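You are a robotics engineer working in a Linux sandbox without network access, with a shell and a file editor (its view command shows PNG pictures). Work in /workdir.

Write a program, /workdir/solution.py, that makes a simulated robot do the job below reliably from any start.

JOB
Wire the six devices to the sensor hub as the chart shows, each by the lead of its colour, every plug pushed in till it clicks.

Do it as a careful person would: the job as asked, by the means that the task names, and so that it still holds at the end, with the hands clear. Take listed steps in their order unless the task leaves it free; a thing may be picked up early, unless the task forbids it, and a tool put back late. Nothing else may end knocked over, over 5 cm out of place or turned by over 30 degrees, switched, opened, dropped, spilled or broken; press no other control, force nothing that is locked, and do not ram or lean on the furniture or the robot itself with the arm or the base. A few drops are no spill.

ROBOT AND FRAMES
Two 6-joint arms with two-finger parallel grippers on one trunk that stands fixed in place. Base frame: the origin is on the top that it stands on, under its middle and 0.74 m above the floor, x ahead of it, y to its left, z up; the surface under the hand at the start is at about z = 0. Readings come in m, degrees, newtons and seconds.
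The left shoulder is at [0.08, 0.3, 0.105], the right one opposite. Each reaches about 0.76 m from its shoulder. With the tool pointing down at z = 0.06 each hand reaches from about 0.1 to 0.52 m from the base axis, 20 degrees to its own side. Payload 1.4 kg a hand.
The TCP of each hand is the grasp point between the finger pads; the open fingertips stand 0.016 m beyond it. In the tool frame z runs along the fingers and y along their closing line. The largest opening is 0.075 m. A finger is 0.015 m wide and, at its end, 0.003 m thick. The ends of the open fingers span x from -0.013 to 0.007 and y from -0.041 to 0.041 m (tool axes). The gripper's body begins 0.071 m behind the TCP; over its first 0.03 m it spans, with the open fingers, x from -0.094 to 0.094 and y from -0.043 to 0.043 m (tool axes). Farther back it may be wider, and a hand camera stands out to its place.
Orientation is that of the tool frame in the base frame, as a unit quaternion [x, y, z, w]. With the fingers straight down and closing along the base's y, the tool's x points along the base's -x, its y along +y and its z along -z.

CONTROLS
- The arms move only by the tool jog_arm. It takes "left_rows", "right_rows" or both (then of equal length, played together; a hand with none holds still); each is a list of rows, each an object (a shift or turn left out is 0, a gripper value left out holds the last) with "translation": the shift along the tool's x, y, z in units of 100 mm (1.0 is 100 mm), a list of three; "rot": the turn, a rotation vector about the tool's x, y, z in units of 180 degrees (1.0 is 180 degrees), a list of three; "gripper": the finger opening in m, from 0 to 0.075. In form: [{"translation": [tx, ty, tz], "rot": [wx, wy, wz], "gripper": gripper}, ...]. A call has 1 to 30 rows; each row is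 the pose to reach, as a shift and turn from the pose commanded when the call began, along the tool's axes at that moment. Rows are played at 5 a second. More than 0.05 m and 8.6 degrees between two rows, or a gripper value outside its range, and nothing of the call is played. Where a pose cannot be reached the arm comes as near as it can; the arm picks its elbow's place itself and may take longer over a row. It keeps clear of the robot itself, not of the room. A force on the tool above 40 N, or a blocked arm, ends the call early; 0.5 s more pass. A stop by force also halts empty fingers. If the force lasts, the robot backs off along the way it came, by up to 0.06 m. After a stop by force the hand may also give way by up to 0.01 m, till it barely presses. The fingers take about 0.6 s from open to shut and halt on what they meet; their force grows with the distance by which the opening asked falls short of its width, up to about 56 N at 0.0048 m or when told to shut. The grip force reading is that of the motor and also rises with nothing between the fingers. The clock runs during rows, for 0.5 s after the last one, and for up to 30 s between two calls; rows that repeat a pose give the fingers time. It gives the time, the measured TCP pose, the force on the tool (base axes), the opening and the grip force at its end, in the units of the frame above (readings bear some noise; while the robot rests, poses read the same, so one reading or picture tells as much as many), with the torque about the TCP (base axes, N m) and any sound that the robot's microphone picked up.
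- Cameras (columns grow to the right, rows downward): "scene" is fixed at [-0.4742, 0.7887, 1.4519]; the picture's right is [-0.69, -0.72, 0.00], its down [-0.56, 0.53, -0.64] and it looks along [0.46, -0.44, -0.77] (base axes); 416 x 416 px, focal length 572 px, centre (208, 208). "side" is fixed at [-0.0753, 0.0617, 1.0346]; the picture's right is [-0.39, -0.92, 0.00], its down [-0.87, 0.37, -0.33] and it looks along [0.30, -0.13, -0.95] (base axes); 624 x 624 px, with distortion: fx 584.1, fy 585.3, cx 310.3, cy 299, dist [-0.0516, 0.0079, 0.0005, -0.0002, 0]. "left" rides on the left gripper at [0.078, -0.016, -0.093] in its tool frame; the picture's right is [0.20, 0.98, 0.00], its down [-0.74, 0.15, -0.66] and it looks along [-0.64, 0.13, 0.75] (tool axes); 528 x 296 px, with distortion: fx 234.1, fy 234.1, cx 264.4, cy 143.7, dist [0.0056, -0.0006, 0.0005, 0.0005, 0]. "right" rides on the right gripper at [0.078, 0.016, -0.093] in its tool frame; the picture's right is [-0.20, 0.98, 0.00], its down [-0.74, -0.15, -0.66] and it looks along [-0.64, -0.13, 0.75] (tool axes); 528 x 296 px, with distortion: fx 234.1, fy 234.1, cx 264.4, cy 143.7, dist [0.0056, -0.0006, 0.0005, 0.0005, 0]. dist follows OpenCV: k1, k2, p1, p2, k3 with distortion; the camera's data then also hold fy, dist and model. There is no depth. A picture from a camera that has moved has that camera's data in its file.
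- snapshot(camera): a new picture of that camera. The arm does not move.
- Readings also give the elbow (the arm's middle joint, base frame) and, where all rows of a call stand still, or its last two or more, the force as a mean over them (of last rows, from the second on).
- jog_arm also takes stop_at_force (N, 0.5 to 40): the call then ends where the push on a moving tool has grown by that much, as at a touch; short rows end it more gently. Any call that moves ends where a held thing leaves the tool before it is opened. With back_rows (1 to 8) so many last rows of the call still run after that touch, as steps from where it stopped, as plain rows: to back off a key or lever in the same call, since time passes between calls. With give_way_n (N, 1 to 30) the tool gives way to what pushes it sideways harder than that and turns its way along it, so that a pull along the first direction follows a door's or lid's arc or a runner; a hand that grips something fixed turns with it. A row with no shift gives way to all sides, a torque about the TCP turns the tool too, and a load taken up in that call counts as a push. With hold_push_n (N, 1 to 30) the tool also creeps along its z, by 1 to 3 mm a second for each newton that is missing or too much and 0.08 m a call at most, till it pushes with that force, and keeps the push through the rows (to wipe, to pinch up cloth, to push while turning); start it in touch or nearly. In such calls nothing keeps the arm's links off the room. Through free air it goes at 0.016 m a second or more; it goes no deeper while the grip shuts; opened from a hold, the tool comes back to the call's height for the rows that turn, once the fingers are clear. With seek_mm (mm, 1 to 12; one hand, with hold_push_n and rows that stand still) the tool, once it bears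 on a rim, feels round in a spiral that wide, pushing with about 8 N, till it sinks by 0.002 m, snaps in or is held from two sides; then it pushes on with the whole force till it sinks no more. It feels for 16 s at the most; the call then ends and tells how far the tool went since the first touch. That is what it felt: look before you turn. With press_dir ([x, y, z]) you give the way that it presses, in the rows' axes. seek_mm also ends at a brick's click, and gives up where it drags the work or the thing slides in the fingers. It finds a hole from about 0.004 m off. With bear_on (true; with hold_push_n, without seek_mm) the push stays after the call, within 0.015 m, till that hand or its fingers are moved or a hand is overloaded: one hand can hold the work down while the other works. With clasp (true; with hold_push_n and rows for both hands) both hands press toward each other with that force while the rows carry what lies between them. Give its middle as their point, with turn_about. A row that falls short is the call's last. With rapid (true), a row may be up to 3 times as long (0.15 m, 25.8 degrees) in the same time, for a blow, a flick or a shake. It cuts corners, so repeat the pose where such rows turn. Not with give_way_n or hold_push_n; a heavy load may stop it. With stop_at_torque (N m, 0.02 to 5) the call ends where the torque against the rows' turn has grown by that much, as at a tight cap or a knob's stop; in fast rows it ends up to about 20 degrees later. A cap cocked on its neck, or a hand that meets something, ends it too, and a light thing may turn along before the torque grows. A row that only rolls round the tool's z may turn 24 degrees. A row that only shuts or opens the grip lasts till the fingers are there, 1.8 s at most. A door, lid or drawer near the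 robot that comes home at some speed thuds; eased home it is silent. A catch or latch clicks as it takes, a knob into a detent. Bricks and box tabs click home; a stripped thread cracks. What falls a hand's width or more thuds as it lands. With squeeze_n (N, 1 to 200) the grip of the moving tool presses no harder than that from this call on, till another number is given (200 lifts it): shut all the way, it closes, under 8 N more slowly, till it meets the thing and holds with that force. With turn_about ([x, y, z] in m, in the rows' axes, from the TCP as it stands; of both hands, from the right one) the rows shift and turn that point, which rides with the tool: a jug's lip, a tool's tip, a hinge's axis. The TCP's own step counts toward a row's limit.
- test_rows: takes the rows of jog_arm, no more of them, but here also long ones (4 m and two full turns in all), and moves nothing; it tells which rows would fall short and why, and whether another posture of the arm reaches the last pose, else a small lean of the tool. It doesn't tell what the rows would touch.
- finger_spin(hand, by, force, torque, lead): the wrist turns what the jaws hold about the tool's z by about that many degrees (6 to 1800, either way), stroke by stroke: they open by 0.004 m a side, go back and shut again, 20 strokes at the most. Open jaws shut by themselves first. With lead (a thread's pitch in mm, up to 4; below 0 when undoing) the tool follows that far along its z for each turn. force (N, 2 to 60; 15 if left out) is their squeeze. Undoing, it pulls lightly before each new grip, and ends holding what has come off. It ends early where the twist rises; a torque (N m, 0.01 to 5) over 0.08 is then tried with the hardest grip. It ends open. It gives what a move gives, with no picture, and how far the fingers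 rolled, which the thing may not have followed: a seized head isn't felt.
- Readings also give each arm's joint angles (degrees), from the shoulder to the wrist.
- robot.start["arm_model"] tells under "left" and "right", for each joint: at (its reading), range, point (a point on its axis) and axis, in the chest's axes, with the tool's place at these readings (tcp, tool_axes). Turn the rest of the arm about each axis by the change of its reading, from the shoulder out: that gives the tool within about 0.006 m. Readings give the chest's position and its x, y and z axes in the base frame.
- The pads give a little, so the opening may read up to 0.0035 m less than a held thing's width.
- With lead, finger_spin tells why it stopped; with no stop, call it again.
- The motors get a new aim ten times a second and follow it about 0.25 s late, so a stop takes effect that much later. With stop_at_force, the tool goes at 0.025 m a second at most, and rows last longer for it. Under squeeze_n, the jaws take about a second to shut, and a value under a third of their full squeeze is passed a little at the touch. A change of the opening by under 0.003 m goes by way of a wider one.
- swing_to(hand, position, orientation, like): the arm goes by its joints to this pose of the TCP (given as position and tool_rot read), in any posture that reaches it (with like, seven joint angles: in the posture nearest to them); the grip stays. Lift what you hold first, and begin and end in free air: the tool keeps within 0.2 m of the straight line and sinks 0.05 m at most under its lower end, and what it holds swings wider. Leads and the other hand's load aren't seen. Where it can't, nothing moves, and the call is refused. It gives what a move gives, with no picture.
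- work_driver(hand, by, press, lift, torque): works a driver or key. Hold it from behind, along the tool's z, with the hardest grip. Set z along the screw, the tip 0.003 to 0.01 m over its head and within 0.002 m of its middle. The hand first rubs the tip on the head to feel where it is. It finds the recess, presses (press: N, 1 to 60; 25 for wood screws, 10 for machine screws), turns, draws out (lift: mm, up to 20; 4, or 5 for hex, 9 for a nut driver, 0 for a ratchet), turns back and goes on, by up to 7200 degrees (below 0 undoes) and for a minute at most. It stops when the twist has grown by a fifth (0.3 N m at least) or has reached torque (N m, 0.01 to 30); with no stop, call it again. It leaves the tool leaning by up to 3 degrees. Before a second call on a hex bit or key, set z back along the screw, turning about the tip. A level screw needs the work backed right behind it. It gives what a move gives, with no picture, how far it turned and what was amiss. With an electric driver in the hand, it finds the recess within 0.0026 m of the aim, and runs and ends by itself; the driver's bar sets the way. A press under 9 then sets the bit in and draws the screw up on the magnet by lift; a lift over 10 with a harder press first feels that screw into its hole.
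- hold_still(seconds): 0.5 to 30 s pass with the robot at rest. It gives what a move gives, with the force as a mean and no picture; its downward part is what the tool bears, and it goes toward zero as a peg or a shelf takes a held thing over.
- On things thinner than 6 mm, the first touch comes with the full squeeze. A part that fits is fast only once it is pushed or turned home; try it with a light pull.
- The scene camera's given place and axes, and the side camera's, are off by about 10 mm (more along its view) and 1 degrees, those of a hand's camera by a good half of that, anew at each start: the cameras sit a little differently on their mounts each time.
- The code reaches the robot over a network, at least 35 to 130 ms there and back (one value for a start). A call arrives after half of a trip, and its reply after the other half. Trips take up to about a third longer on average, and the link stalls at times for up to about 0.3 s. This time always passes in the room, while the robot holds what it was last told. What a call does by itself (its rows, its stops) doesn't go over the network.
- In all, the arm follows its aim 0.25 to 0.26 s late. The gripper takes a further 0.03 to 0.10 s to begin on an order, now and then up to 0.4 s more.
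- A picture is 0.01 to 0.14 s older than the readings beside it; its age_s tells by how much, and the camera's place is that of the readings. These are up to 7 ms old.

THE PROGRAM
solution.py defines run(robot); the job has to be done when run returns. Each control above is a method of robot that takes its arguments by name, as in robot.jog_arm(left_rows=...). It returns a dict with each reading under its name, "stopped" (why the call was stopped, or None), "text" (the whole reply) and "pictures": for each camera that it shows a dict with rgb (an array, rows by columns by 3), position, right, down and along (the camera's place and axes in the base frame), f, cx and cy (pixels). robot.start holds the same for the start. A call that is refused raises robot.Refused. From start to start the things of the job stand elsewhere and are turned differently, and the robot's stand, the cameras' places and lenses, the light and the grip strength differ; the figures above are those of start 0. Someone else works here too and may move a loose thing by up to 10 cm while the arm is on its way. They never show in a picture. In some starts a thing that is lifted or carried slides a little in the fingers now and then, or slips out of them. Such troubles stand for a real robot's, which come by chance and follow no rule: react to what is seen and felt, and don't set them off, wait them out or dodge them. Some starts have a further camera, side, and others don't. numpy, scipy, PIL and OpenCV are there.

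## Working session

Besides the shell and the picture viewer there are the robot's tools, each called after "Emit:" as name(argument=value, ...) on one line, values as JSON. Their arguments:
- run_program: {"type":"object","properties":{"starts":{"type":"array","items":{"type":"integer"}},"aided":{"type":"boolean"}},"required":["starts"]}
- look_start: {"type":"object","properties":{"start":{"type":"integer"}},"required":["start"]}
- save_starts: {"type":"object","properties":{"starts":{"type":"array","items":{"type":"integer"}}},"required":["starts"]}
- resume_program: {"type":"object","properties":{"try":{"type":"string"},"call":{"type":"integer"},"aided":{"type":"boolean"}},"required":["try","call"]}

Start 0 reads:
clock: 0.0
left_position: [0.3996, 0.2965, 0.131]
left_tool_rot: [-0.004, 1.0, -0.005, 0.004]
left_ft_force: [-0.8, 0.2, -0.9]
left_torque: [0.02, -0.02, 0.0]
left_finger_gap: 0.075
left_grasp_force: 0.0
left_joint angles: [0.2, 24.9, 0.0, 72.7, 82.0, 89.4, 0.7]
left_elbow: [0.1911, 0.2989, 0.345]
right_position: [0.3872, -0.2195, 0.1296]
right_tool_rot: [-0.005, 1.0, 0.002, -0.006]
right_ft_force: [0.8, 0.1, -0.3]
right_torque: [-0.03, 0.04, 0.0]
right_finger_gap: 0.075
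right_grasp_force: 0.0
right_joint angles: [12.1, 24.9, 0.0, 73.1, 82.6, 89.7, 11.6]
right_elbow: [0.188, -0.2721, 0.3441]
chest position: [0.0001, -0.0002, 0.1051]
chest axes: [[1.0, 0.0, 0.0], [0.0, 1.0, 0.0], [0.0, 0.0, 1.0]]
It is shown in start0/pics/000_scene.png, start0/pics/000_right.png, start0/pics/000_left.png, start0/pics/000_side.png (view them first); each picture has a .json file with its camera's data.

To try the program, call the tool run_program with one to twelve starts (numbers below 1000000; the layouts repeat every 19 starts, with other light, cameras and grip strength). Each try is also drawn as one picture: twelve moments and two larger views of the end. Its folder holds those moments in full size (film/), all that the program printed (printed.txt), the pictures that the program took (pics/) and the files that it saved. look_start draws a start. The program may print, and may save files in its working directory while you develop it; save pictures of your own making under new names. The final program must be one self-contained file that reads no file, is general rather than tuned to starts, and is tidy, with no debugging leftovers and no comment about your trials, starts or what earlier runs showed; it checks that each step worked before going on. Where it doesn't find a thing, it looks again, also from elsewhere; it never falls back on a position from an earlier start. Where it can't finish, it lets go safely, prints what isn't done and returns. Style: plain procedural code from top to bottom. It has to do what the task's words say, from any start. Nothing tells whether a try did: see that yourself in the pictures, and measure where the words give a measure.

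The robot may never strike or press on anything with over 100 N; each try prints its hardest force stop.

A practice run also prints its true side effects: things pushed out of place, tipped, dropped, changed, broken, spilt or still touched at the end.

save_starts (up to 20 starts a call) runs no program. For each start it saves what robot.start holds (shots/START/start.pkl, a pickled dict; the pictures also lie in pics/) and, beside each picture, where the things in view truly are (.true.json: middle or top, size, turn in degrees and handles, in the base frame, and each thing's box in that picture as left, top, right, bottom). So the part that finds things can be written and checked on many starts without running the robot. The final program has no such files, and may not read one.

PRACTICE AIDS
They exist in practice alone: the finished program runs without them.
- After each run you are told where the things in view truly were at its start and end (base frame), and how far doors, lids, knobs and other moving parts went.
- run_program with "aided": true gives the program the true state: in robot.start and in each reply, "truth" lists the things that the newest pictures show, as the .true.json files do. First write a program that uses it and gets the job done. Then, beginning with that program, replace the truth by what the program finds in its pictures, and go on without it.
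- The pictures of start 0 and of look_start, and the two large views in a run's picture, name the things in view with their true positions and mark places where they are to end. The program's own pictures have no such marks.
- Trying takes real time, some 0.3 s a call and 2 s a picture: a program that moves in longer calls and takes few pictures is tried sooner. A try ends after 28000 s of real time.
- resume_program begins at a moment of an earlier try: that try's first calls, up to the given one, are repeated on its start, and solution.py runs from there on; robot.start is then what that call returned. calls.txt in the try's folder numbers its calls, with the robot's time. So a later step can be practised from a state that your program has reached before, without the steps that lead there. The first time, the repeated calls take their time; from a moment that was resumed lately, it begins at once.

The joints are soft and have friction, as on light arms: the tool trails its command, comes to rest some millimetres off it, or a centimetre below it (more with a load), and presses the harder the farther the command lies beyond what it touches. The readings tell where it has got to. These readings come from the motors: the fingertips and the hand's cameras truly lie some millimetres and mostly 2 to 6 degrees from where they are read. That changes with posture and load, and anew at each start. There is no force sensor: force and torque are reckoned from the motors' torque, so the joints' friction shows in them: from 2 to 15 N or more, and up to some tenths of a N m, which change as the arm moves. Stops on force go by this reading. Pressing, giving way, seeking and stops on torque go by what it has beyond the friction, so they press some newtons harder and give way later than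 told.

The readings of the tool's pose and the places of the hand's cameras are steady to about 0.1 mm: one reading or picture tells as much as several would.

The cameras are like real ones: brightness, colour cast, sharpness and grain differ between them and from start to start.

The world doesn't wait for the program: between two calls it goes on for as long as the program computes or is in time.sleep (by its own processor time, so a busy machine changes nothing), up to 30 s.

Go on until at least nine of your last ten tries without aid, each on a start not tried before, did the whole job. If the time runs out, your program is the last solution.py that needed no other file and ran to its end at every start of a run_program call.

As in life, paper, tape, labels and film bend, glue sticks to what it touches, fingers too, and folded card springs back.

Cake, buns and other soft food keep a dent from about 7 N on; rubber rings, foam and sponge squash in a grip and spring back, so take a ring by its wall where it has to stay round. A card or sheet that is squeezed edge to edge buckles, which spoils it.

```bash
cd /workdir; ls -laR . | head -50; nproc; free -g; python3 -V
```

```text
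.:
total 16
drwxr-xr-x  4 agent agent 4096 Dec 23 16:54 .
drwxr-xr-x 22 root  root  4096 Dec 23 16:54 ..
drwxr-xr-x  2 agent agent 4096 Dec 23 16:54 pics
drwxr-xr-x  3 agent agent 4096 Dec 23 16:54 start0

./pics:
total 8
drwxr-xr-x 2 agent agent 4096 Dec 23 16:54 .
drwxr-xr-x 4 agent agent 4096 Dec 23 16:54 ..

./start0:
total 12
drwxr-xr-x 3 agent agent 4096 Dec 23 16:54 .
drwxr-xr-x 4 agent agent 4096 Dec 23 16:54 ..
drwxr-xr-x 2 agent agent 4096 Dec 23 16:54 pics

./start0/pics:
total 1232
drwxr-xr-x 2 agent agent   4096 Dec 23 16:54 .
drwxr-xr-x 3 agent agent   4096 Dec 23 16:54 ..
-rw-r--r-- 1 agent agent    276 Jan  1  1970 000_left.json
-rw-r--r-- 1 agent agent 208908 Jan  1  1970 000_left.png
-rw-r--r-- 1 agent agent    275 Jan  1  1970 000_right.json
-rw-r--r-- 1 agent agent 196587 Jan  1  1970 000_right.png
-rw-r--r-- 1 agent agent    200 Jan  1  1970 000_scene.json
-rw-r--r-- 1 agent agent 278793 Jan  1  1970 000_scene.png
-rw-r--r-- 1 agent agent    279 Jan  1  1970 000_side.json
-rw-r--r-- 1 agent agent 544425 Jan  1  1970 000_side.png
2
               total        used        free      shared  buff/cache   available
Mem:               3           0           3           0           0           3
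Swap:              0           0           0
Python 3.13.15
```

View /workdir/start0/pics/000_scene.png

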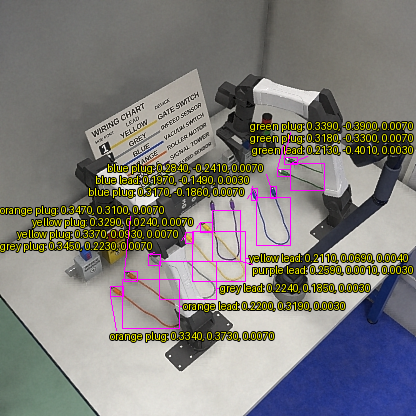

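View /workdir/start0/pics/000_side.png

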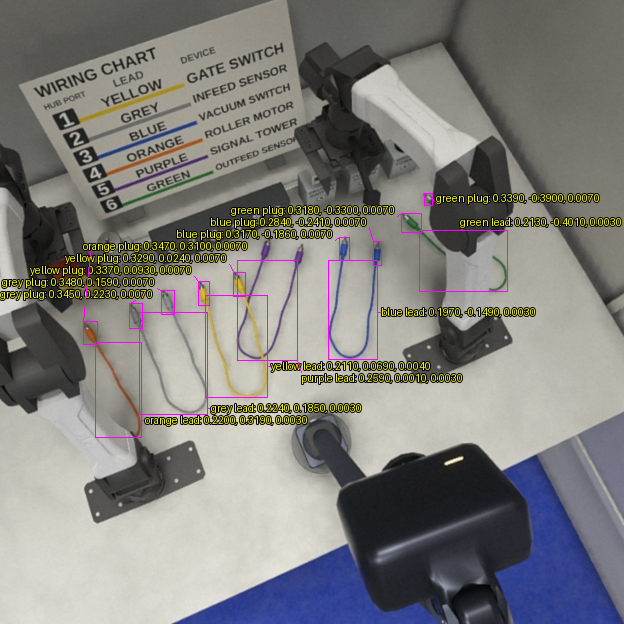

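View /workdir/start0/pics/000_left.png

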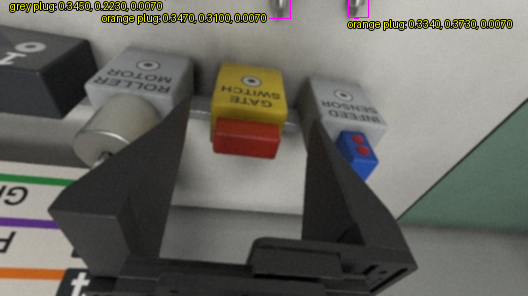

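View /workdir/start0/pics/000_right.png

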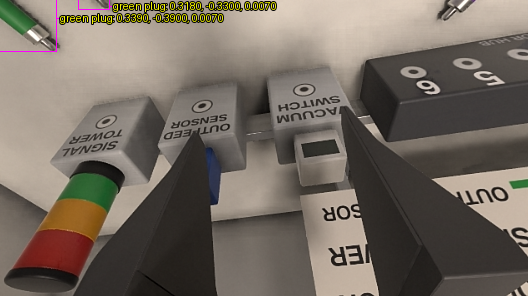

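Emit:
save_starts(starts=[0,1,2,3,4,5,6,7,8,9,10,11,12,13,14,15,16,17,18])

```text
shots/0: start.pkl, pics/000_scene.true.json, pics/000_right.true.json, pics/000_left.true.json, pics/000_side.true.json
shots/1: start.pkl, pics/000_scene.true.json, pics/000_right.true.json, pics/000_left.true.json, pics/000_side.true.json
shots/2: start.pkl, pics/000_scene.true.json, pics/000_right.true.json, pics/000_left.true.json, pics/000_side.true.json
shots/3: start.pkl, pics/000_scene.true.json, pics/000_right.true.json, pics/000_left.true.json, pics/000_side.true.json
shots/4: start.pkl, pics/000_scene.true.json, pics/000_right.true.json, pics/000_left.true.json, pics/000_side.true.json
shots/5: start.pkl, pics/000_scene.true.json, pics/000_right.true.json, pics/000_left.true.json, pics/000_side.true.json
shots/6: start.pkl, pics/000_scene.true.json, pics/000_right.true.json, pics/000_left.true.json, pics/000_side.true.json
shots/7: start.pkl, pics/000_scene.true.json, pics/000_right.true.json, pics/000_left.true.json, pics/000_side.true.json
shots/8: start.pkl, pics/000_scene.true.json, pics/000_right.true.json, pics/000_left.true.json, pics/000_side.true.json
shots/9: start.pkl, pics/000_scene.true.json, pics/000_right.true.json, pics/000_left.true.json, pics/000_side.true.json
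shots/10: start.pkl, pics/000_scene.true.json, pics/000_right.true.json, pics/000_left.true.json, pics/000_side.true.json
shots/11: start.pkl, pics/000_scene.true.json, pics/000_right.true.json, pics/000_left.true.json, pics/000_side.true.json
shots/12: start.pkl, pics/000_scene.true.json, pics/000_right.true.json, pics/000_left.true.json, pics/000_side.true.json
shots/13: start.pkl, pics/000_scene.true.json, pics/000_right.true.json, pics/000_left.true.json, pics/000_side.true.json
shots/14: start.pkl, pics/000_scene.true.json, pics/000_right.true.json, pics/000_left.true.json, pics/000_side.true.json
shots/15: start.pkl, pics/000_scene.true.json, pics/000_right.true.json, pics/000_left.true.json, pics/000_side.true.json
shots/16: start.pkl, pics/000_scene.true.json, pics/000_right.true.json, pics/000_left.true.json, pics/000_side.true.json
shots/17: start.pkl, pics/000_scene.true.json, pics/000_right.true.json, pics/000_left.true.json, pics/000_side.true.json
shots/18: start.pkl, pics/000_scene.true.json, pics/000_right.true.json, pics/000_left.true.json, pics/000_side.true.json
```

```bash
cd /workdir; cat start0/pics/*.json; echo; pip list 2>/dev/null; which gcc g++ cc; fc-list | head
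```

```text
{"position": [0.3217, 0.2821, 0.2245], "right": [-0.2116, 0.9773, -0.0122], "down": [0.7317, 0.1667, 0.661], "along": [0.6479, 0.1308, -0.7504], "f": 234.1, "cx": 264.4, "cy": 143.7, "fy": 234.1, "dist": [0.0056, -0.0006, 0.0005, 0.0005, 0], "model": "radial", "age_s": 0.029}{"position": [0.3105, -0.2038, 0.2246], "right": [0.194, 0.981, 0.0006], "down": [0.7469, -0.1481, 0.6482], "along": [0.636, -0.1254, -0.7615], "f": 234.1, "cx": 264.4, "cy": 143.7, "fy": 234.1, "dist": [0.0056, -0.0006, 0.0005, 0.0005, 0], "model": "radial", "age_s": 0.054}{"position": [-0.4742, 0.7887, 1.4519], "right": [-0.6922, -0.7217, 0.0], "down": [-0.5575, 0.5347, -0.6351], "along": [0.4584, -0.4396, -0.7724], "f": 571.5, "cx": 208.0, "cy": 208.0, "age_s": 0.111}{"position": [-0.0753, 0.0617, 1.0346], "right": [-0.3927, -0.9197, 0.0], "down": [-0.8693, 0.3712, -0.3263], "along": [0.3001, -0.1281, -0.9453], "f": 584.1, "cx": 310.3, "cy": 299.0, "fy": 585.3, "dist": [-0.0516, 0.0079, 0.0005, -0.0002, 0], "model": "radial", "age_s": 0.069}which: no gcc in (/usr/local/sbin:/usr/local/bin:/usr/sbin:/usr/bin:/sbin:/bin)
which: no g++ in (/usr/local/sbin:/usr/local/bin:/usr/sbin:/usr/bin:/sbin:/bin)
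which: no cc in (/usr/local/sbin:/usr/local/bin:/usr/sbin:/usr/bin:/sbin:/bin)
bash: fc-list: command not found
```

```bash
cd /workdir; ls shots/0 shots/0/pics; cat shots/0/pics/000_side.true.json; echo; cat shots/0/pics/000_left.true.json; python3 -c "
import pickle,numpy as np
s=pickle.load(open('shots/0/start.pkl','rb'))
for k,v in s.items():
    if k=='pictures':
        for c,p in v.items(): print(c,{a:(b.shape if hasattr(b,'shape') else b) for a,b in p.items()})
    else: print(k,v)
"; python3 -c "
import numpy, scipy, PIL, cv2
print(numpy.__version__, scipy.__version__, PIL.__version__, cv2.__version__)
import importlib
for m in ['torch','sklearn','matplotlib','numba','skimage','mujoco']:
    try: importlib.import_module(m); print(m,'ok')
    except Exception as e: print(m,'no')
"
```

```text
shots/0:
pics
start.pkl

shots/0/pics:
000_left.json
000_left.png
000_left.true.json
000_right.json
000_right.png
000_right.true.json
000_scene.json
000_scene.png
000_scene.true.json
000_side.json
000_side.png
000_side.true.json
{"time_s": 0.0, "things": [{"name": "grey lead", "centre": [0.224, 0.185, 0.003], "corners": [[0.144, 0.199, 0.002], [0.146, 0.159, 0.002], [0.325, 0.158, 0.007], [0.322, 0.222, 0.007]], "top_z": 0.007, "box": [139, 312, 207, 414]}, {"name": "grey plug", "centre": [0.345, 0.223, 0.007], "size": [0.014, 0.014, 0.05], "yaw": -88.0, "tilt": 90, "foot_top_z": [0.0, 0.014], "box": [129, 303, 142, 328]}, {"name": "grey plug", "centre": [0.348, 0.159, 0.007], "size": [0.014, 0.014, 0.05], "yaw": -88.0, "tilt": 90, "foot_top_z": [0.0, 0.014], "box": [161, 290, 174, 314]}, {"name": "yellow lead", "centre": [0.211, 0.069, 0.004], "corners": [[0.126, 0.059, 0.005], [0.306, 0.025, 0.007], [0.314, 0.095, 0.007], [0.135, 0.1, 0.002]], "top_z": 0.007, "box": [205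, 295, 267, 397]}, {"name": "yellow plug", "centre": [0.337, 0.093, 0.007], "size": [0.014, 0.014, 0.05], "yaw": -95.0, "tilt": 90, "foot_top_z": [-0.001, 0.014], "box": [198, 281, 209, 305]}, {"name": "yellow plug", "centre": [0.329, 0.024, 0.007], "size": [0.014, 0.014, 0.05], "yaw": -91.0, "tilt": 89, "foot_top_z": [0.0, 0.015], "box": [233, 272, 245, 296]}, {"name": "orange lead", "centre": [0.22, 0.319, 0.003], "corners": [[0.138, 0.326, 0.002], [0.142, 0.284, 0.002], [0.324, 0.306, 0.007], [0.312, 0.369, 0.007]], "top_z": 0.007, "box": [95, 342, 141, 437]}, {"name": "orange plug", "centre": [0.334, 0.373, 0.007], "size": [0.014, 0.014, 0.05], "yaw": -79.0, "tilt": 90, "foot_top_z": [0.0, 0.014]}, {"name": "orange plug", "centre": [0.347, 0.31, 0.007], "size": [0.014, 0.014, 0.05], "yaw": -79.0, "tilt": 90, "foot_top_z": [0.0, 0.014], "box": [83, 321, 97, 344]}, {"name": "blue lead", "centre": [0.197, -0.149, 0.003], "corners": [[0.117, -0.127, 0.002], [0.264, -0.229, 0.007], [0.298, -0.174, 0.007], [0.138, -0.093, 0.002]], "top_z": 0.007, "box": [328, 260, 377, 359]}, {"name": "blue plug", "centre": [0.317, -0.186, 0.007], "size": [0.014, 0.014, 0.05], "yaw": -122.0, "tilt": 90, "foot_top_z": [0.0, 0.014], "box": [339, 237, 349, 260]}, {"name": "blue plug", "centre": [0.284, -0.241, 0.007], "size": [0.014, 0.014, 0.05], "yaw": -122.0, "tilt": 90, "foot_top_z": [0.0, 0.014], "box": [373, 241, 381, 265]}, {"name": "green lead", "centre": [0.213, -0.401, 0.003], "corners": [[0.131, -0.412, 0.002], [0.147, -0.449, 0.002], [0.318, -0.398, 0.007], [0.296, -0.337, 0.007]], "top_z": 0.007, "box": [419, 230, 507, 291]}, {"name": "green plug", "centre": [0.318, -0.33, 0.007], "size": [0.014, 0.014, 0.05], "yaw": -70.0, "tilt": 90, "foot_top_z": [0.0, 0.014], "box": [401, 213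, 421, 232]}, {"name": "green plug", "centre": [0.339, -0.39, 0.007], "size": [0.014, 0.014, 0.05], "yaw": -70.0, "tilt": 90, "foot_top_z": [0.0, 0.014], "box": [424, 193, 432, 205]}, {"name": "purple lead", "centre": [0.259, 0.001, 0.003], "corners": [[0.182, 0.035, 0.002], [0.319, -0.088, 0.007], [0.356, -0.034, 0.007], [0.215, 0.068, 0.002]], "top_z": 0.007, "box": [237, 260, 297, 360]}]}
{"time_s": 0.0, "things": [{"name": "grey lead", "centre": [0.224, 0.185, 0.003], "corners": [[0.144, 0.199, 0.002], [0.146, 0.159, 0.002], [0.325, 0.158, 0.007], [0.322, 0.222, 0.007]], "top_z": 0.007}, {"name": "grey plug", "centre": [0.345, 0.223, 0.007], "size": [0.014, 0.014, 0.05], "yaw": -88.0, "tilt": 90, "foot_top_z": [0.0, 0.014], "box": [169, -9, 175, -4]}, {"name": "grey plug", "centre": [0.348, 0.159, 0.007], "size": [0.014, 0.014, 0.05], "yaw": -88.0, "tilt": 90, "foot_top_z": [0.0, 0.014]}, {"name": "yellow lead", "centre": [0.211, 0.069, 0.004], "corners": [[0.126, 0.059, 0.005], [0.306, 0.025, 0.007], [0.314, 0.095, 0.007], [0.135, 0.1, 0.002]], "top_z": 0.007}, {"name": "yellow plug", "centre": [0.337, 0.093, 0.007], "size": [0.014, 0.014, 0.05], "yaw": -95.0, "tilt": 90, "foot_top_z": [-0.001, 0.014]}, {"name": "yellow plug", "centre": [0.329, 0.024, 0.007], "size": [0.014, 0.014, 0.05], "yaw": -91.0, "tilt": 89, "foot_top_z": [0.0, 0.015]}, {"name": "orange lead", "centre": [0.22, 0.319, 0.003], "corners": [[0.138, 0.326, 0.002], [0.142, 0.284, 0.002], [0.324, 0.306, 0.007], [0.312, 0.369, 0.007]], "top_z": 0.007}, {"name": "orange plug", "centre": [0.334, 0.373, 0.007], "size": [0.014, 0.014, 0.05], "yaw": -79.0, "tilt": 90, "foot_top_z": [0.0, 0.014], "box": [348, -9, 368, 17]}, {"name": "orange plug", "centre": [0.347, 0.31, 0.007], "size": [0.014, 0.014, 0.05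], "yaw": -79.0, "tilt": 90, "foot_top_z": [0.0, 0.014], "box": [273, -9, 290, 18]}, {"name": "blue lead", "centre": [0.197, -0.149, 0.003], "corners": [[0.117, -0.127, 0.002], [0.264, -0.229, 0.007], [0.298, -0.174, 0.007], [0.138, -0.093, 0.002]], "top_z": 0.007}, {"name": "blue plug", "centre": [0.317, -0.186, 0.007], "size": [0.014, 0.014, 0.05], "yaw": -122.0, "tilt": 90, "foot_top_z": [0.0, 0.014]}, {"name": "blue plug", "centre": [0.284, -0.241, 0.007], "size": [0.014, 0.014, 0.05], "yaw": -122.0, "tilt": 90, "foot_top_z": [0.0, 0.014]}, {"name": "green lead", "centre": [0.213, -0.401, 0.003], "corners": [[0.131, -0.412, 0.002], [0.147, -0.449, 0.002], [0.318, -0.398, 0.007], [0.296, -0.337, 0.007]], "top_z": 0.007}, {"name": "green plug", "centre": [0.318, -0.33, 0.007], "size": [0.014, 0.014, 0.05], "yaw": -70.0, "tilt": 90, "foot_top_z": [0.0, 0.014]}, {"name": "green plug", "centre": [0.339, -0.39, 0.007], "size": [0.014, 0.014, 0.05], "yaw": -70.0, "tilt": 90, "foot_top_z": [0.0, 0.014]}, {"name": "purple lead", "centre": [0.259, 0.001, 0.003], "corners": [[0.182, 0.035, 0.002], [0.319, -0.088, 0.007], [0.356, -0.034, 0.007], [0.215, 0.068, 0.002]], "top_z": 0.007}]}stopped None
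text clock: 0.0
left_position: [0.3996, 0.2965, 0.131]
left_tool_rot: [-0.004, 1.0, -0.005, 0.004]
left_ft_force: [-0.8, 0.2, -0.9]
left_torque: [0.02, -0.02, 0.0]
left_finger_gap: 0.075
left_grasp_force: 0.0
left_joint angles: [0.2, 24.9, 0.0, 72.7, 82.0, 89.4, 0.7]
left_elbow: [0.1911, 0.2989, 0.345]
right_position: [0.3872, -0.2195, 0.1296]
right_tool_rot: [-0.005, 1.0, 0.002, -0.006]
right_ft_force: [0.8, 0.1, -0.3]
right_torque: [-0.03, 0.04, 0.0]
right_finger_gap: 0.075
right_grasp_force: 0.0
right_joint angles: [12.1, 24.9, 0.0, 73.1, 82.6, 89.7, 11.6]
right_elbow: [0.188, -0.2721, 0.3441]
chest position: [0.0001, -0.0002, 0.1051]
chest axes: [[1.0, 0.0, 0.0], [0.0, 1.0, 0.0], [0.0, 0.0, 1.0]]
clock 0.0
left_position [0.3996, 0.2965, 0.131]
left_tool_rot [-0.004, 1.0, -0.005, 0.004]
left_ft_force [-0.8, 0.2, -0.9]
left_torque [0.02, -0.02, 0.0]
left_finger_gap 0.075
left_grasp_force 0.0
left_joint angles [0.2, 24.9, 0.0, 72.7, 82.0, 89.4, 0.7]
left_elbow [0.1911, 0.2989, 0.345]
right_position [0.3872, -0.2195, 0.1296]
right_tool_rot [-0.005, 1.0, 0.002, -0.006]
right_ft_force [0.8, 0.1, -0.3]
right_torque [-0.03, 0.04, 0.0]
right_finger_gap 0.075
right_grasp_force 0.0
right_joint angles [12.1, 24.9, 0.0, 73.1, 82.6, 89.7, 11.6]
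right_elbow [0.188, -0.2721, 0.3441]
chest position [0.0001, -0.0002, 0.1051]
chest axes [[1.0, 0.0, 0.0], [0.0, 1.0, 0.0], [0.0, 0.0, 1.0]]
scene {'position': (3,), 'right': (3,), 'down': (3,), 'along': (3,), 'f': 571.5, 'cx': 208.0, 'cy': 208.0, 'age_s': 0.111, 'rgb': (416, 416, 3)}
right {'position': (3,), 'right': (3,), 'down': (3,), 'along': (3,), 'f': 234.1, 'cx': 264.4, 'cy': 143.7, 'fy': 234.1, 'dist': (5,), 'model': 'radial', 'age_s': 0.054, 'rgb': (296, 528, 3)}
left {'position': (3,), 'right': (3,), 'down': (3,), 'along': (3,), 'f': 234.1, 'cx': 264.4, 'cy': 143.7, 'fy': 234.1, 'dist': (5,), 'model': 'radial', 'age_s': 0.029, 'rgb': (296, 528, 3)}
side {'position': (3,), 'right': (3,), 'down': (3,), 'along': (3,), 'f': 584.1, 'cx': 310.3, 'cy': 299.0, 'fy': 585.3, 'dist': (5,), 'model': 'radial', 'age_s': 0.069, 'rgb': (624, 624, 3)}
arm_model {'left': {'at': [0.25, 24.86, 0.0, 72.73, 81.98, 89.43, 0.73], 'range': [[-148.0, 173.0], [-88.0, 118.0], [0.0, 0.0], [2.0, 175.0], [-88.0, 88.0], [2.0, 178.0], [-118.0, 118.0]], 'point': [[0.06, 0.3, -0.0409], [0.08, 0.2999, 0.0], [0.08, 0.2999, 0.0], [0.191, 0.2994, 0.2396], [0.4417, 0.2983, 0.2667], [0.4818, 0.2982, 0.193], [0.4426, 0.298, 0.1574]], 'axis': [[0.0, 0.0, -1.0], [0.0043, 1.0, 0.0], [0.0, 0.0, 0.0], [0.0043, 1.0, 0.0], [0.0043, 1.0, 0.0], [1.0, -0.0043, 0.0076], [-0.0076, 0.0101, 0.9999]], 'slides': [False, False, False, False, False, False, False], 'tcp': [0.3996, 0.2963, 0.0261], 'tool_axes': [[-0.9999, -0.0084, -0.0075], [-0.0083, 0.9999, -0.0101], [0.0076, -0.0101, -0.9999]]}, 'right': {'at': [12.12, 24.94, 0.0, 73.12, 82.57, 89.66, 11.64], 'range': [[-148.0, 173.0], [-88.0, 118.0], [0.0, 0.0], [2.0, 175.0], [-88.0, 88.0], [2.0, 178.0], [-118.0, 118.0]], 'point': [[0.06, -0.3, -0.0409], [0.0795, -0.2958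, 0.0], [0.0795, -0.2958, 0.0], [0.1884, -0.2724, 0.2394], [0.4338, -0.2197, 0.2645], [0.4716, -0.2116, 0.1901], [0.4326, -0.2198, 0.1552]], 'axis': [[0.0, 0.0, 1.0], [-0.21, 0.9777, 0.0], [0.0, 0.0, 0.0], [-0.21, 0.9777, 0.0], [-0.21, 0.9777, 0.0], [-0.9776, -0.21, 0.0109], [-0.0119, 0.0036, -0.9999]], 'slides': [False, False, False, False, False, False, False], 'tcp': [0.387, -0.2197, 0.0247], 'tool_axes': [[-0.9999, -0.0085, 0.0118], [-0.0084, 1.0, 0.0037], [-0.0119, 0.0036, -0.9999]]}}
2.3.5 1.16.1 12.3.0 4.12.0
torch no
sklearn no
matplotlib no
numba no
skimage no
mujoco ok
```

```bash
cd /workdir; mkdir -p v; cat > util.py <<'E'
import pickle, json, numpy as np, cv2, glob, os
def load(s): return pickle.load(open(f'/workdir/shots/{s}/start.pkl','rb'))
def save(name,rgb): cv2.imwrite(f'/workdir/v/{name}.png',cv2.cvtColor(np.ascontiguousarray(rgb),cv2.COLOR_RGB2BGR))
def grid(ims,n):
    h=max(i.shape[0] for i in ims); w=max(i.shape[1] for i in ims)
    R=(len(ims)+n-1)//n
    o=np.zeros((R*h,n*w,3),np.uint8)
    for k,i in enumerate(ims):
        if i.ndim==2: i=np.dstack([i]*3)
        o[(k//n)*h:(k//n)*h+i.shape[0],(k%n)*w:(k%n)*w+i.shape[1]]=i
    return o
def up(i,f): return cv2.resize(i,None,fx=f,fy=f,interpolation=cv2.INTER_CUBIC)
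E
python3 -c "
from util import *
for s in range(19):
    d=load(s); print(s,list(d['pictures']),d['left_position'],d['right_position'],d['chest position'],[ (c,p['rgb'].shape[:2],p['f'],np.round(p['position'],2).tolist()) for c,p in d['pictures'].items() if c in('scene','side')], d['pictures']['left']['f'],d['pictures']['left']['rgb'].shape)
save('side',grid([load(s)['pictures']['side']['rgb'] for s in range(6)],3))
save('scene',grid([load(s)['pictures']['scene']['rgb'] for s in range(12)],4))
"
```

```text
0 ['scene', 'right', 'left', 'side'] [0.3996, 0.2965, 0.131] [0.3872, -0.2195, 0.1296] [0.0001, -0.0002, 0.1051] [('scene', (416, 416), 571.5, [-0.47, 0.79, 1.45]), ('side', (624, 624), 584.1, [-0.08, 0.06, 1.03])] 234.1 (296, 528, 3)
1 ['scene', 'right', 'left', 'side'] [0.3992, 0.2968, 0.117] [0.4035, -0.297, 0.1303] [0.0, 0.0001, 0.1048] [('scene', (416, 416), 510.1, [-0.38, 0.57, 1.04]), ('side', (624, 624), 523.1, [0.07, 0.01, 1.06])] 234.1 (296, 528, 3)
2 ['scene', 'right', 'left', 'side'] [0.3997, 0.2965, 0.1305] [0.3994, -0.2968, 0.1308] [0.0001, 0.0001, 0.105] [('scene', (416, 416), 359.7, [-0.22, 0.49, 0.68]), ('side', (624, 624), 539.2, [0.1, 0.07, 1.05])] 234.1 (296, 528, 3)
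3 ['scene', 'right', 'left', 'side'] [0.3996, 0.2965, 0.1232] [0.3892, -0.2183, 0.1306] [-0.0001, 0.0002, 0.105] [('scene', (416, 416), 571.5, [0.01, 1.42, 1.02]), ('side', (624, 624), 537.6, [0.03, 0.14, 1.04])] 234.1 (296, 528, 3)
4 ['scene', 'right', 'left', 'side'] [0.3997, 0.2962, 0.1176] [0.3998, -0.297, 0.1308] [-0.0, 0.0001, 0.105] [('scene', (416, 416), 571.5, [-0.3, 0.88, 1.44]), ('side', (624, 624), 535.5, [0.04, 0.04, 1.05])] 234.1 (296, 528, 3)
5 ['scene', 'right', 'left', 'side'] [0.3994, 0.2965, 0.1198] [0.3973, -0.2967, 0.1319] [0.0001, -0.0, 0.1051] [('scene', (416, 416), 383.1, [-0.07, 0.01, 1.01]), ('side', (624, 624), 772.0, [0.46, -0.48, 1.33])] 234.1 (296, 528, 3)
6 ['scene', 'right', 'left', 'side'] [0.3991, 0.2966, 0.1297] [0.4, -0.2971, 0.131] [-0.0001, -0.0002, 0.105] [('scene', (416, 416), 571.5, [-0.07, 1.85, 1.26]), ('side', (624, 624), 574.5, [0.12, 0.32, 1.02])] 234.1 (296, 528, 3)
7 ['scene', 'right', 'left', 'side'] [0.3991, 0.2966, 0.1224] [0.3997, -0.297, 0.1306] [0.0, -0.0001, 0.105] [('scene', (416, 416), 391.8, [-0.04, 0.48, 0.87]), ('side', (624, 624), 677.0, [0.38, 0.01, 1.08])] 234.1 (296, 528, 3)
8 ['scene', 'right', 'left', 'side'] [0.3994, 0.297, 0.1324] [0.3997, -0.2965, 0.1308] [0.0001, 0.0, 0.1051] [('scene', (416, 416), 366.1, [0.11, 0.08, 1.05]), ('side', (624, 624), 625.0, [0.08, 0.81, 0.39])] 234.1 (296, 528, 3)
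9 ['scene', 'right', 'left', 'side'] [0.3989, 0.2969, 0.1204] [0.3972, -0.2966, 0.1318] [-0.0, -0.0001, 0.1049] [('scene', (416, 416), 541.0, [-0.26, 0.69, 1.02]), ('side', (624, 624), 563.0, [0.1, 0.08, 1.05])] 234.1 (296, 528, 3)
10 ['scene', 'right', 'left', 'side'] [0.3995, 0.2965, 0.1268] [0.3995, -0.2967, 0.1305] [0.0, -0.0001, 0.1049] [('scene', (416, 416), 571.5, [-0.31, 0.8, 1.49]), ('side', (624, 624), 546.7, [-0.04, 0.07, 1.03])] 234.1 (296, 528, 3)
11 ['scene', 'right', 'left', 'side'] [0.3991, 0.2966, 0.1229] [0.3995, -0.297, 0.1305] [0.0001, -0.0, 0.1052] [('scene', (416, 416), 411.3, [-0.05, -0.08, 1.01]), ('side', (624, 624), 813.7, [0.11, 0.52, 1.33])] 234.1 (296, 528, 3)
12 ['scene', 'right', 'left', 'side'] [0.3996, 0.2964, 0.1297] [0.4, -0.2969, 0.1304] [0.0001, 0.0001, 0.1051] [('scene', (416, 416), 535.7, [-0.18, 0.61, 1.13]), ('side', (624, 624), 526.9, [-0.07, 0.01, 1.0])] 234.1 (296, 528, 3)
13 ['scene', 'right', 'left', 'side'] [0.3971, 0.2963, 0.1316] [0.3999, -0.297, 0.1306] [0.0002, 0.0001, 0.105] [('scene', (416, 416), 534.2, [-0.2, 0.6, 1.1]), ('side', (624, 624), 813.7, [-0.17, -0.29, 1.32])] 234.1 (296, 528, 3)
14 ['scene', 'right', 'left', 'side'] [0.3996, 0.2965, 0.13] [0.3997, -0.297, 0.1309] [0.0001, 0.0002, 0.1051] [('scene', (416, 416), 571.5, [-0.5, 1.62, 1.44]), ('side', (624, 624), 564.0, [0.08, -0.01, 1.05])] 234.1 (296, 528, 3)
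15 ['scene', 'right', 'left', 'side'] [0.3993, 0.2963, 0.1099] [0.3994, -0.2969, 0.1307] [0.0001, 0.0001, 0.1051] [('scene', (416, 416), 559.5, [-0.14, 0.68, 1.1]), ('side', (624, 624), 552.1, [0.14, 0.15, 1.05])] 234.1 (296, 528, 3)
16 ['scene', 'right', 'left', 'side'] [0.3995, 0.2967, 0.1302] [0.3997, -0.297, 0.1308] [0.0001, -0.0001, 0.105] [('scene', (416, 416), 571.5, [-0.24, 0.88, 1.5]), ('side', (624, 624), 564.5, [0.12, 0.02, 1.06])] 234.1 (296, 528, 3)
17 ['scene', 'right', 'left', 'side'] [0.3995, 0.2967, 0.1318] [0.3997, -0.297, 0.131] [-0.0, 0.0, 0.105] [('scene', (416, 416), 389.5, [-0.12, 0.48, 0.82]), ('side', (624, 624), 805.7, [-0.15, -0.01, 1.36])] 234.1 (296, 528, 3)
18 ['scene', 'right', 'left', 'side'] [0.3993, 0.2968, 0.1224] [0.3995, -0.297, 0.1308] [-0.0001, 0.0001, 0.105] [('scene', (416, 416), 571.5, [0.16, 1.08, 1.43]), ('side', (624, 624), 585.0, [-0.02, 0.07, 1.04])] 234.1 (296, 528, 3)
```

View /workdir/v/side.png

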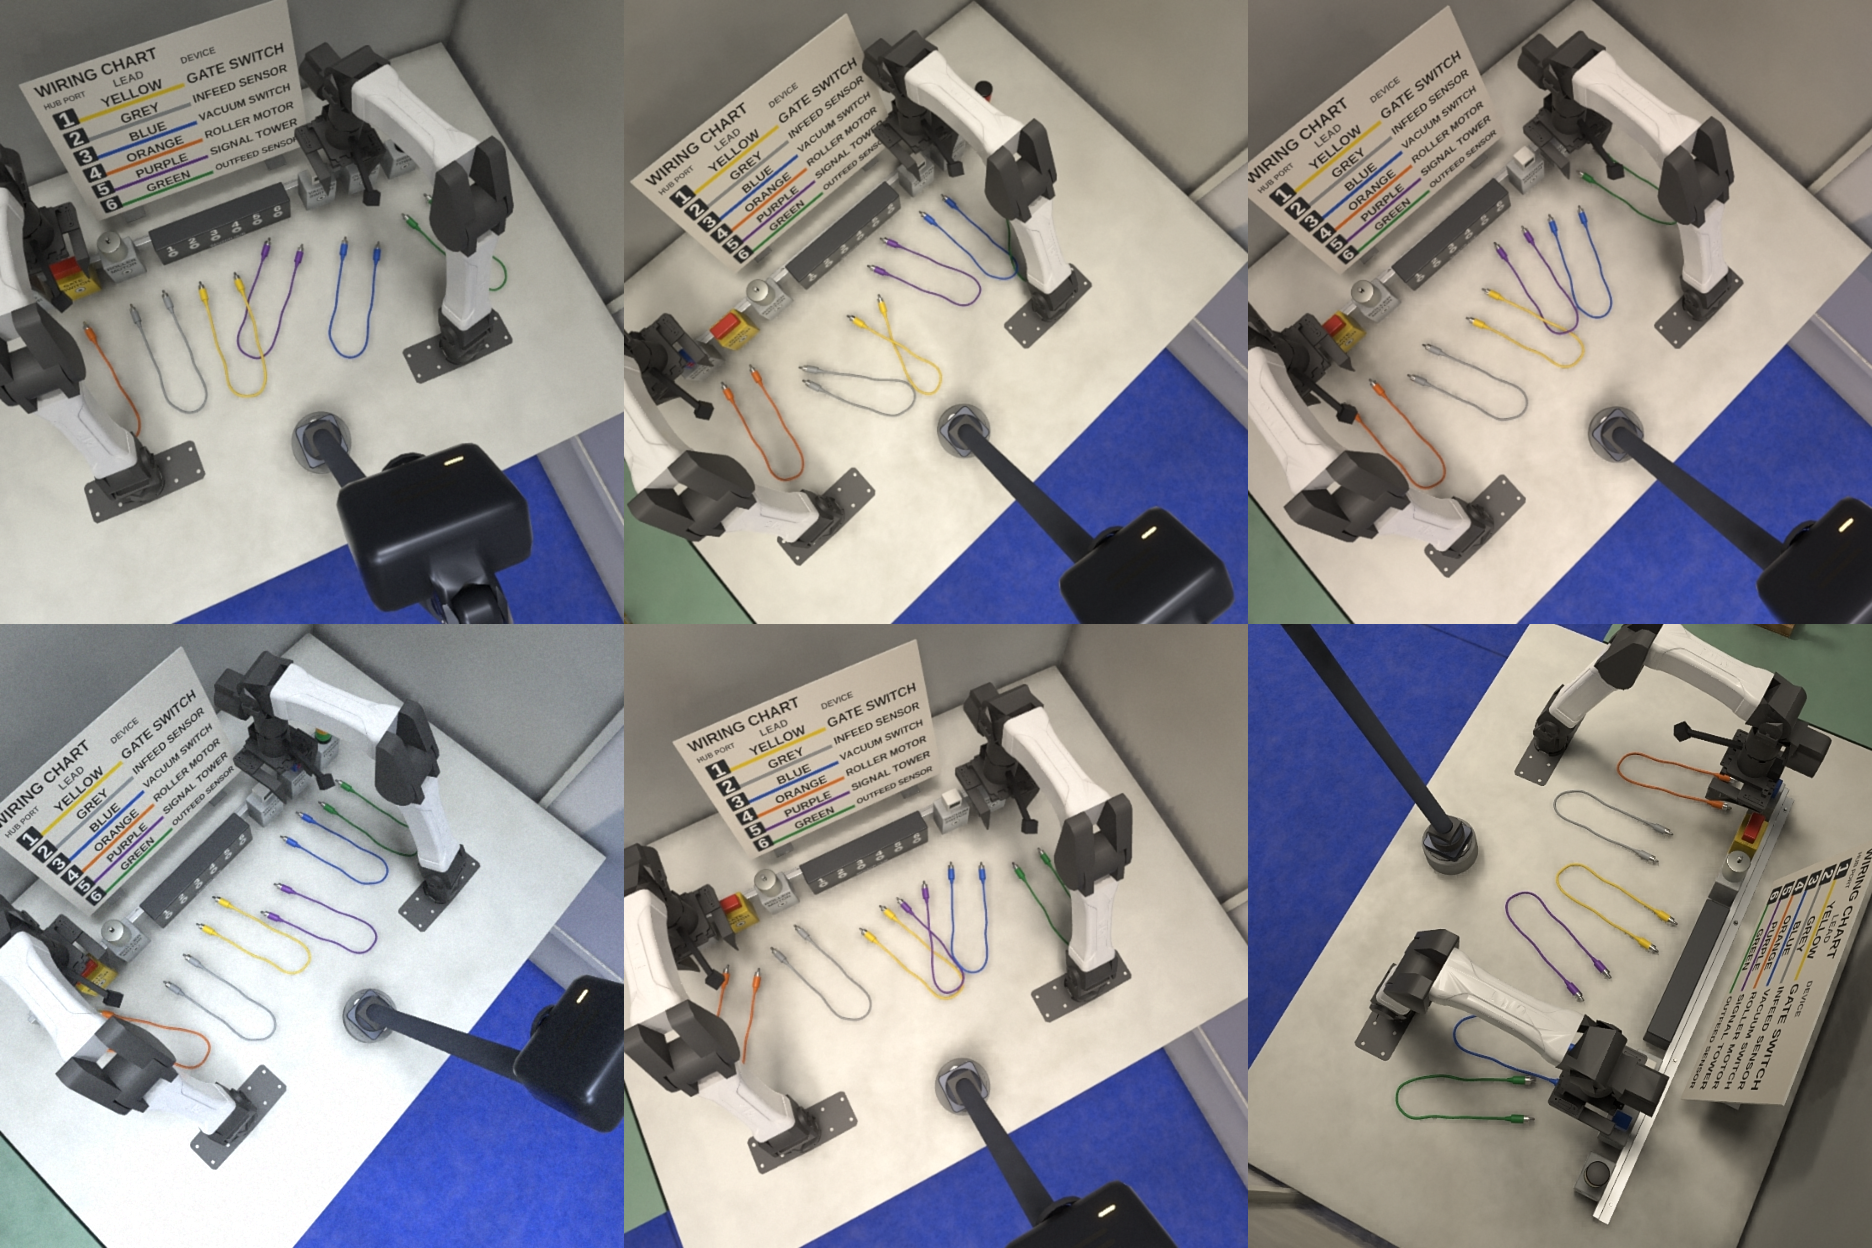

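View /workdir/v/scene.png

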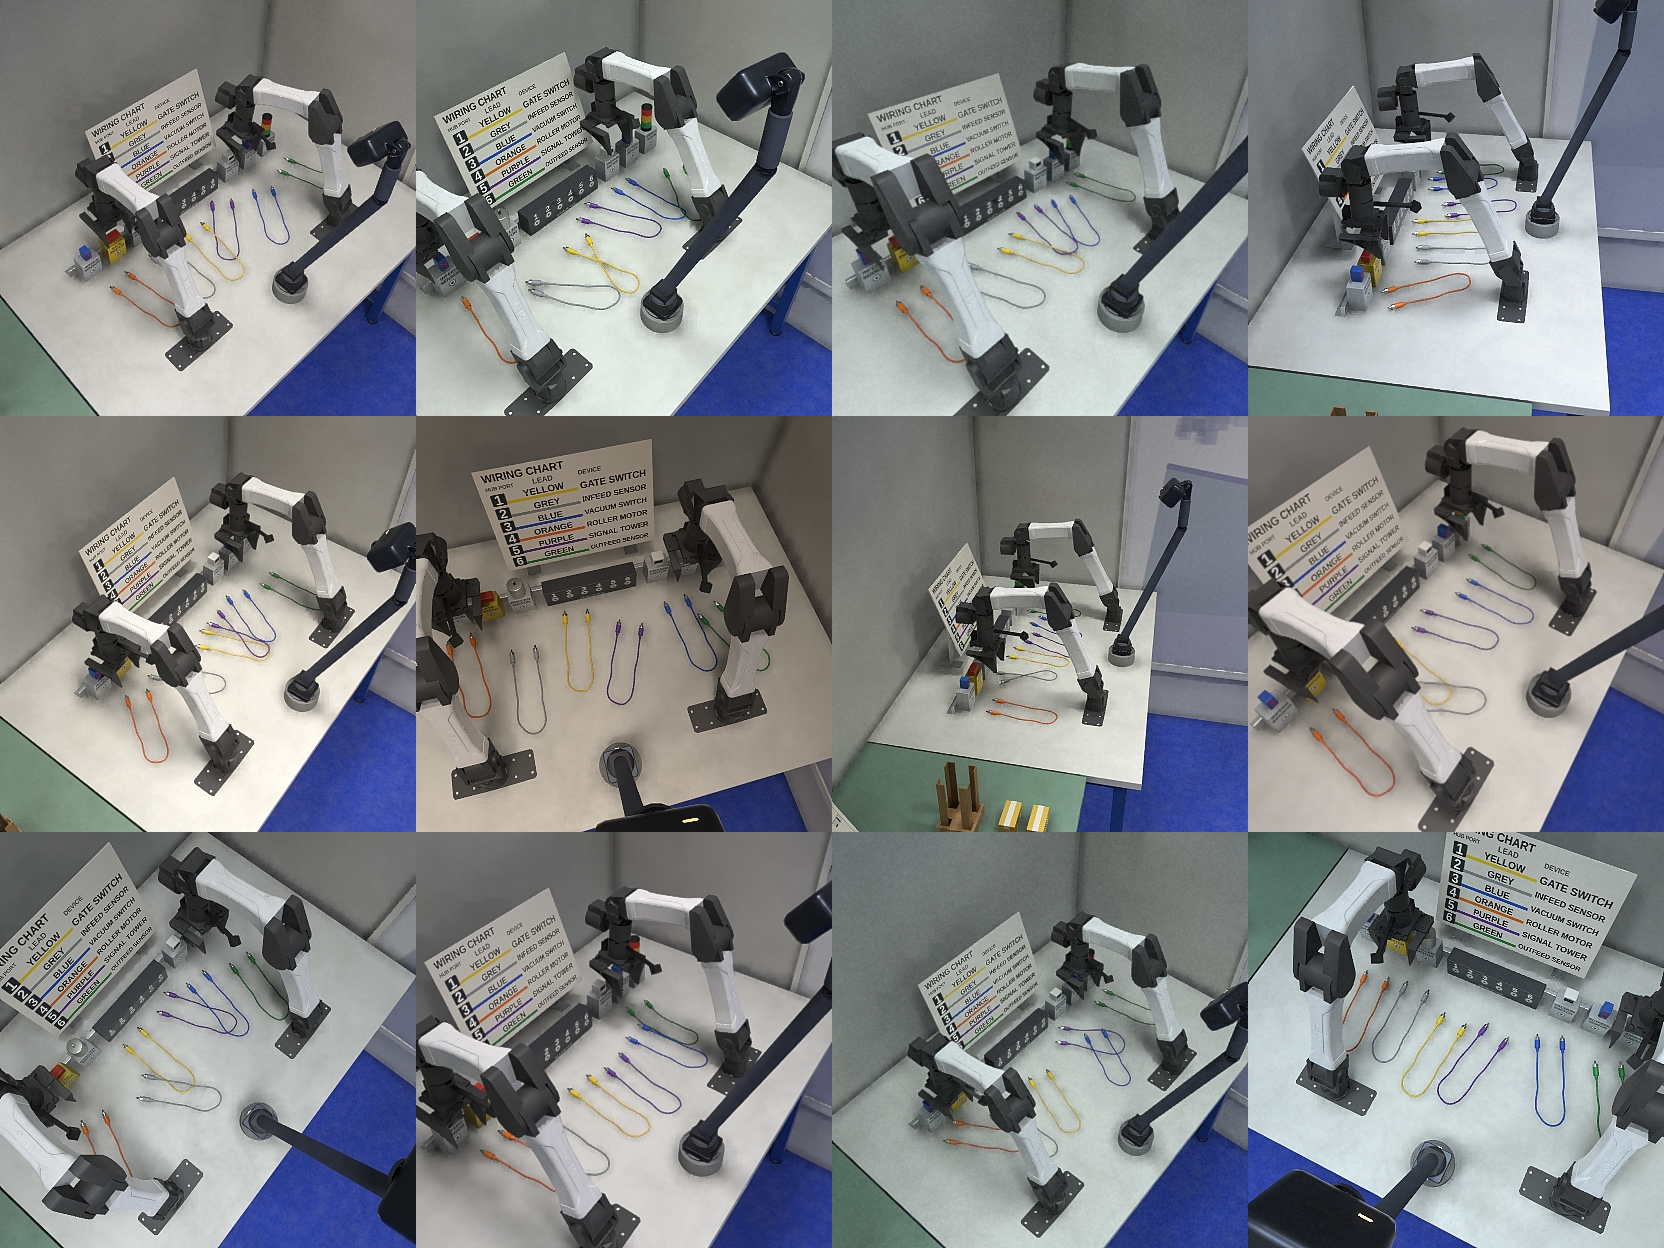

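```bash
cd /workdir; python3 -c "
from util import *
save('side2',grid([cv2.resize(load(s)['pictures']['side']['rgb'],(468,468),interpolation=cv2.INTER_AREA) for s in range(6,19)],4))
save('hands',grid([load(s)['pictures'][c]['rgb'] for s in range(1,7) for c in ('left','right')],4))
for s in range(19):
    T={}
    for f in glob.glob(f'shots/{s}/pics/*.true.json'):
        for t in json.load(open(f))['things']:
            T[(t['name'],tuple(t['centre']))]=t
    print(s, set(k[0] for k in T if 'plug' not in k[0] and 'lead' not in k[0]), ' '.join('%s(%.0f,%.0f,%.0f|%.0f)'%(t['name'][:3],t['centre'][0]*1e3,t['centre'][1]*1e3,t['centre'][2]*1e3,t['yaw']+90) for k,t in sorted(T.items(),key=lambda kv:-kv[0][1][1]) if 'plug' in k[0]))
"
```

```text
0 set() ora(334,373,7|11) ora(347,310,7|11) gre(345,223,7|2) gre(348,159,7|2) yel(337,93,7|-5) yel(329,24,7|-1) blu(317,-186,7|-32) blu(284,-241,7|-32) gre(318,-330,7|20) gre(339,-390,7|20)
1 set() ora(368,292,7|-10) ora(356,229,7|-10) gre(262,158,7|21) gre(290,141,7|38) yel(300,10,7|196) yel(290,-49,8|154) blu(364,-244,7|7) blu(360,-302,7|3) gre(308,-404,7|-32) gre(274,-458,7|-35)
2 set() ora(373,333,7|1) ora(373,269,7|1) gre(331,201,7|22) gre(355,142,7|22) yel(336,46,7|22) yel(357,-15,7|20) blu(380,-201,7|-26) blu(351,-258,7|-26) gre(409,-324,7|13) gre(423,-387,7|13)
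3 set() ora(347,392,7|31) ora(379,337,7|31) gre(319,213,7|9) gre(329,150,7|9) yel(353,85,7|14) yel(369,23,7|14) blu(357,-166,7|12) blu(370,-228,7|12) gre(350,-277,7|6) gre(358,-341,7|6)
4 set() ora(394,320,7|-33) ora(360,266,7|-33) gre(385,208,7|20) gre(407,148,7|20) yel(341,31,7|24) yel(366,-25,7|22) blu(385,-179,7|-25) blu(355,-236,7|-23) gre(323,-305,7|3) gre(326,-369,7|3)
5 set() ora(409,376,7|8) ora(418,313,7|8) gre(339,214,7|-2) gre(336,150,7|-2) yel(417,54,7|-8) yel(407,-10,7|-8) blu(375,-236,7|7) blu(383,-300,7|7) gre(316,-325,7|25) gre(343,-383,7|25)
6 set() ora(391,413,7|-3) ora(387,349,7|-3) gre(398,235,8|223) gre(430,189,7|183) yel(410,80,7|0) yel(399,18,7|-9) blu(381,-176,7|-24) blu(354,-235,7|-24) gre(414,-284,7|-1) gre(412,-348,7|-1)
7 set() ora(396,374,7|-9) ora(387,311,7|-9) gre(286,227,7|33) gre(315,160,11|30) yel(411,139,7|-7) yel(403,76,7|-8) blu(347,-156,7|1) blu(349,-220,7|1) gre(402,-308,7|-9) gre(392,-371,7|-9)
8 set() ora(359,316,7|-24) ora(332,258,7|-24) gre(282,151,7|30) gre(313,95,7|27) yel(412,73,7|-1) yel(412,9,7|-1) blu(391,-184,8|-8) blu(379,-245,7|-11) gre(330,-313,7|-16) gre(312,-375,7|-16)
9 set() ora(398,269,7|5) ora(403,205,7|5) gre(367,169,7|-4) gre(362,105,7|-4) yel(352,14,7|-7) yel(342,-48,7|-12) blu(340,-230,7|2) blu(341,-294,7|2) gre(414,-329,7|-23) gre(389,-388,7|-23)
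10 set() ora(401,351,7|32) ora(432,294,7|32) gre(356,215,7|-2) gre(360,145,7|-5) yel(360,43,7|-21) yel(336,-17,7|-21) blu(335,-209,7|-28) blu(305,-265,7|-28) gre(397,-363,7|10) gre(408,-427,7|10)
11 set() ora(358,391,7|6) ora(364,328,7|6) gre(374,277,7|1) gre(376,213,7|1) yel(334,146,7|-5) yel(329,82,7|-5) blu(383,-107,7|22) blu(406,-166,7|22) gre(377,-265,7|23) gre(402,-324,7|23)
12 set() ora(375,338,7|37) ora(414,287,7|37) gre(319,153,7|4) gre(312,100,7|11) yel(353,32,7|-21) yel(331,-24,7|-25) blu(284,-162,7|-20) blu(262,-222,7|-20) gre(336,-358,7|-22) gre(311,-417,7|-22)
13 set() ora(388,195,7|23) ora(413,136,7|23) gre(378,43,7|-4) yel(390,10,7|0) gre(373,-21,7|-4) yel(390,-54,7|0) blu(389,-249,7|30) blu(421,-305,7|30) gre(376,-398,7|7) gre(384,-462,7|7)
14 set() ora(376,411,7|-37) ora(338,359,7|-37) gre(385,299,7|33) gre(412,245,7|31) yel(358,147,7|-10) yel(358,85,7|-12) blu(418,-115,7|-5) gre(319,-139,7|-22) blu(412,-178,7|-6) gre(294,-199,7|-22)
15 set() ora(404,351,7|10) ora(415,288,7|10) gre(339,199,7|-20) gre(318,139,7|-20) yel(409,105,7|-10) yel(398,42,7|-10) blu(364,-177,7|-29) blu(339,-242,7|-31) gre(303,-360,7|21) gre(326,-420,7|21)
16 set() ora(420,362,7|-22) ora(396,303,7|-22) gre(422,217,7|-33) gre(387,163,7|-33) yel(365,103,7|-22) yel(341,44,7|-22) blu(365,-169,7|-27) blu(335,-226,7|-27) gre(418,-234,7|-10) gre(406,-298,7|-10)
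17 set() ora(413,369,7|7) ora(420,306,7|7) gre(369,201,7|14) gre(379,138,7|10) yel(403,51,7|-25) yel(369,-2,7|-27) blu(342,-184,7|22) blu(365,-244,7|22) gre(423,-343,7|-5) gre(418,-407,7|-5)
18 set() ora(404,282,7|19) gre(342,231,7|22) ora(424,223,7|17) gre(358,168,7|24) yel(379,96,7|-35) yel(333,47,7|-39) blu(345,-136,7|26) blu(377,-192,7|26) gre(379,-327,7|-22) gre(354,-385,7|-22)
```

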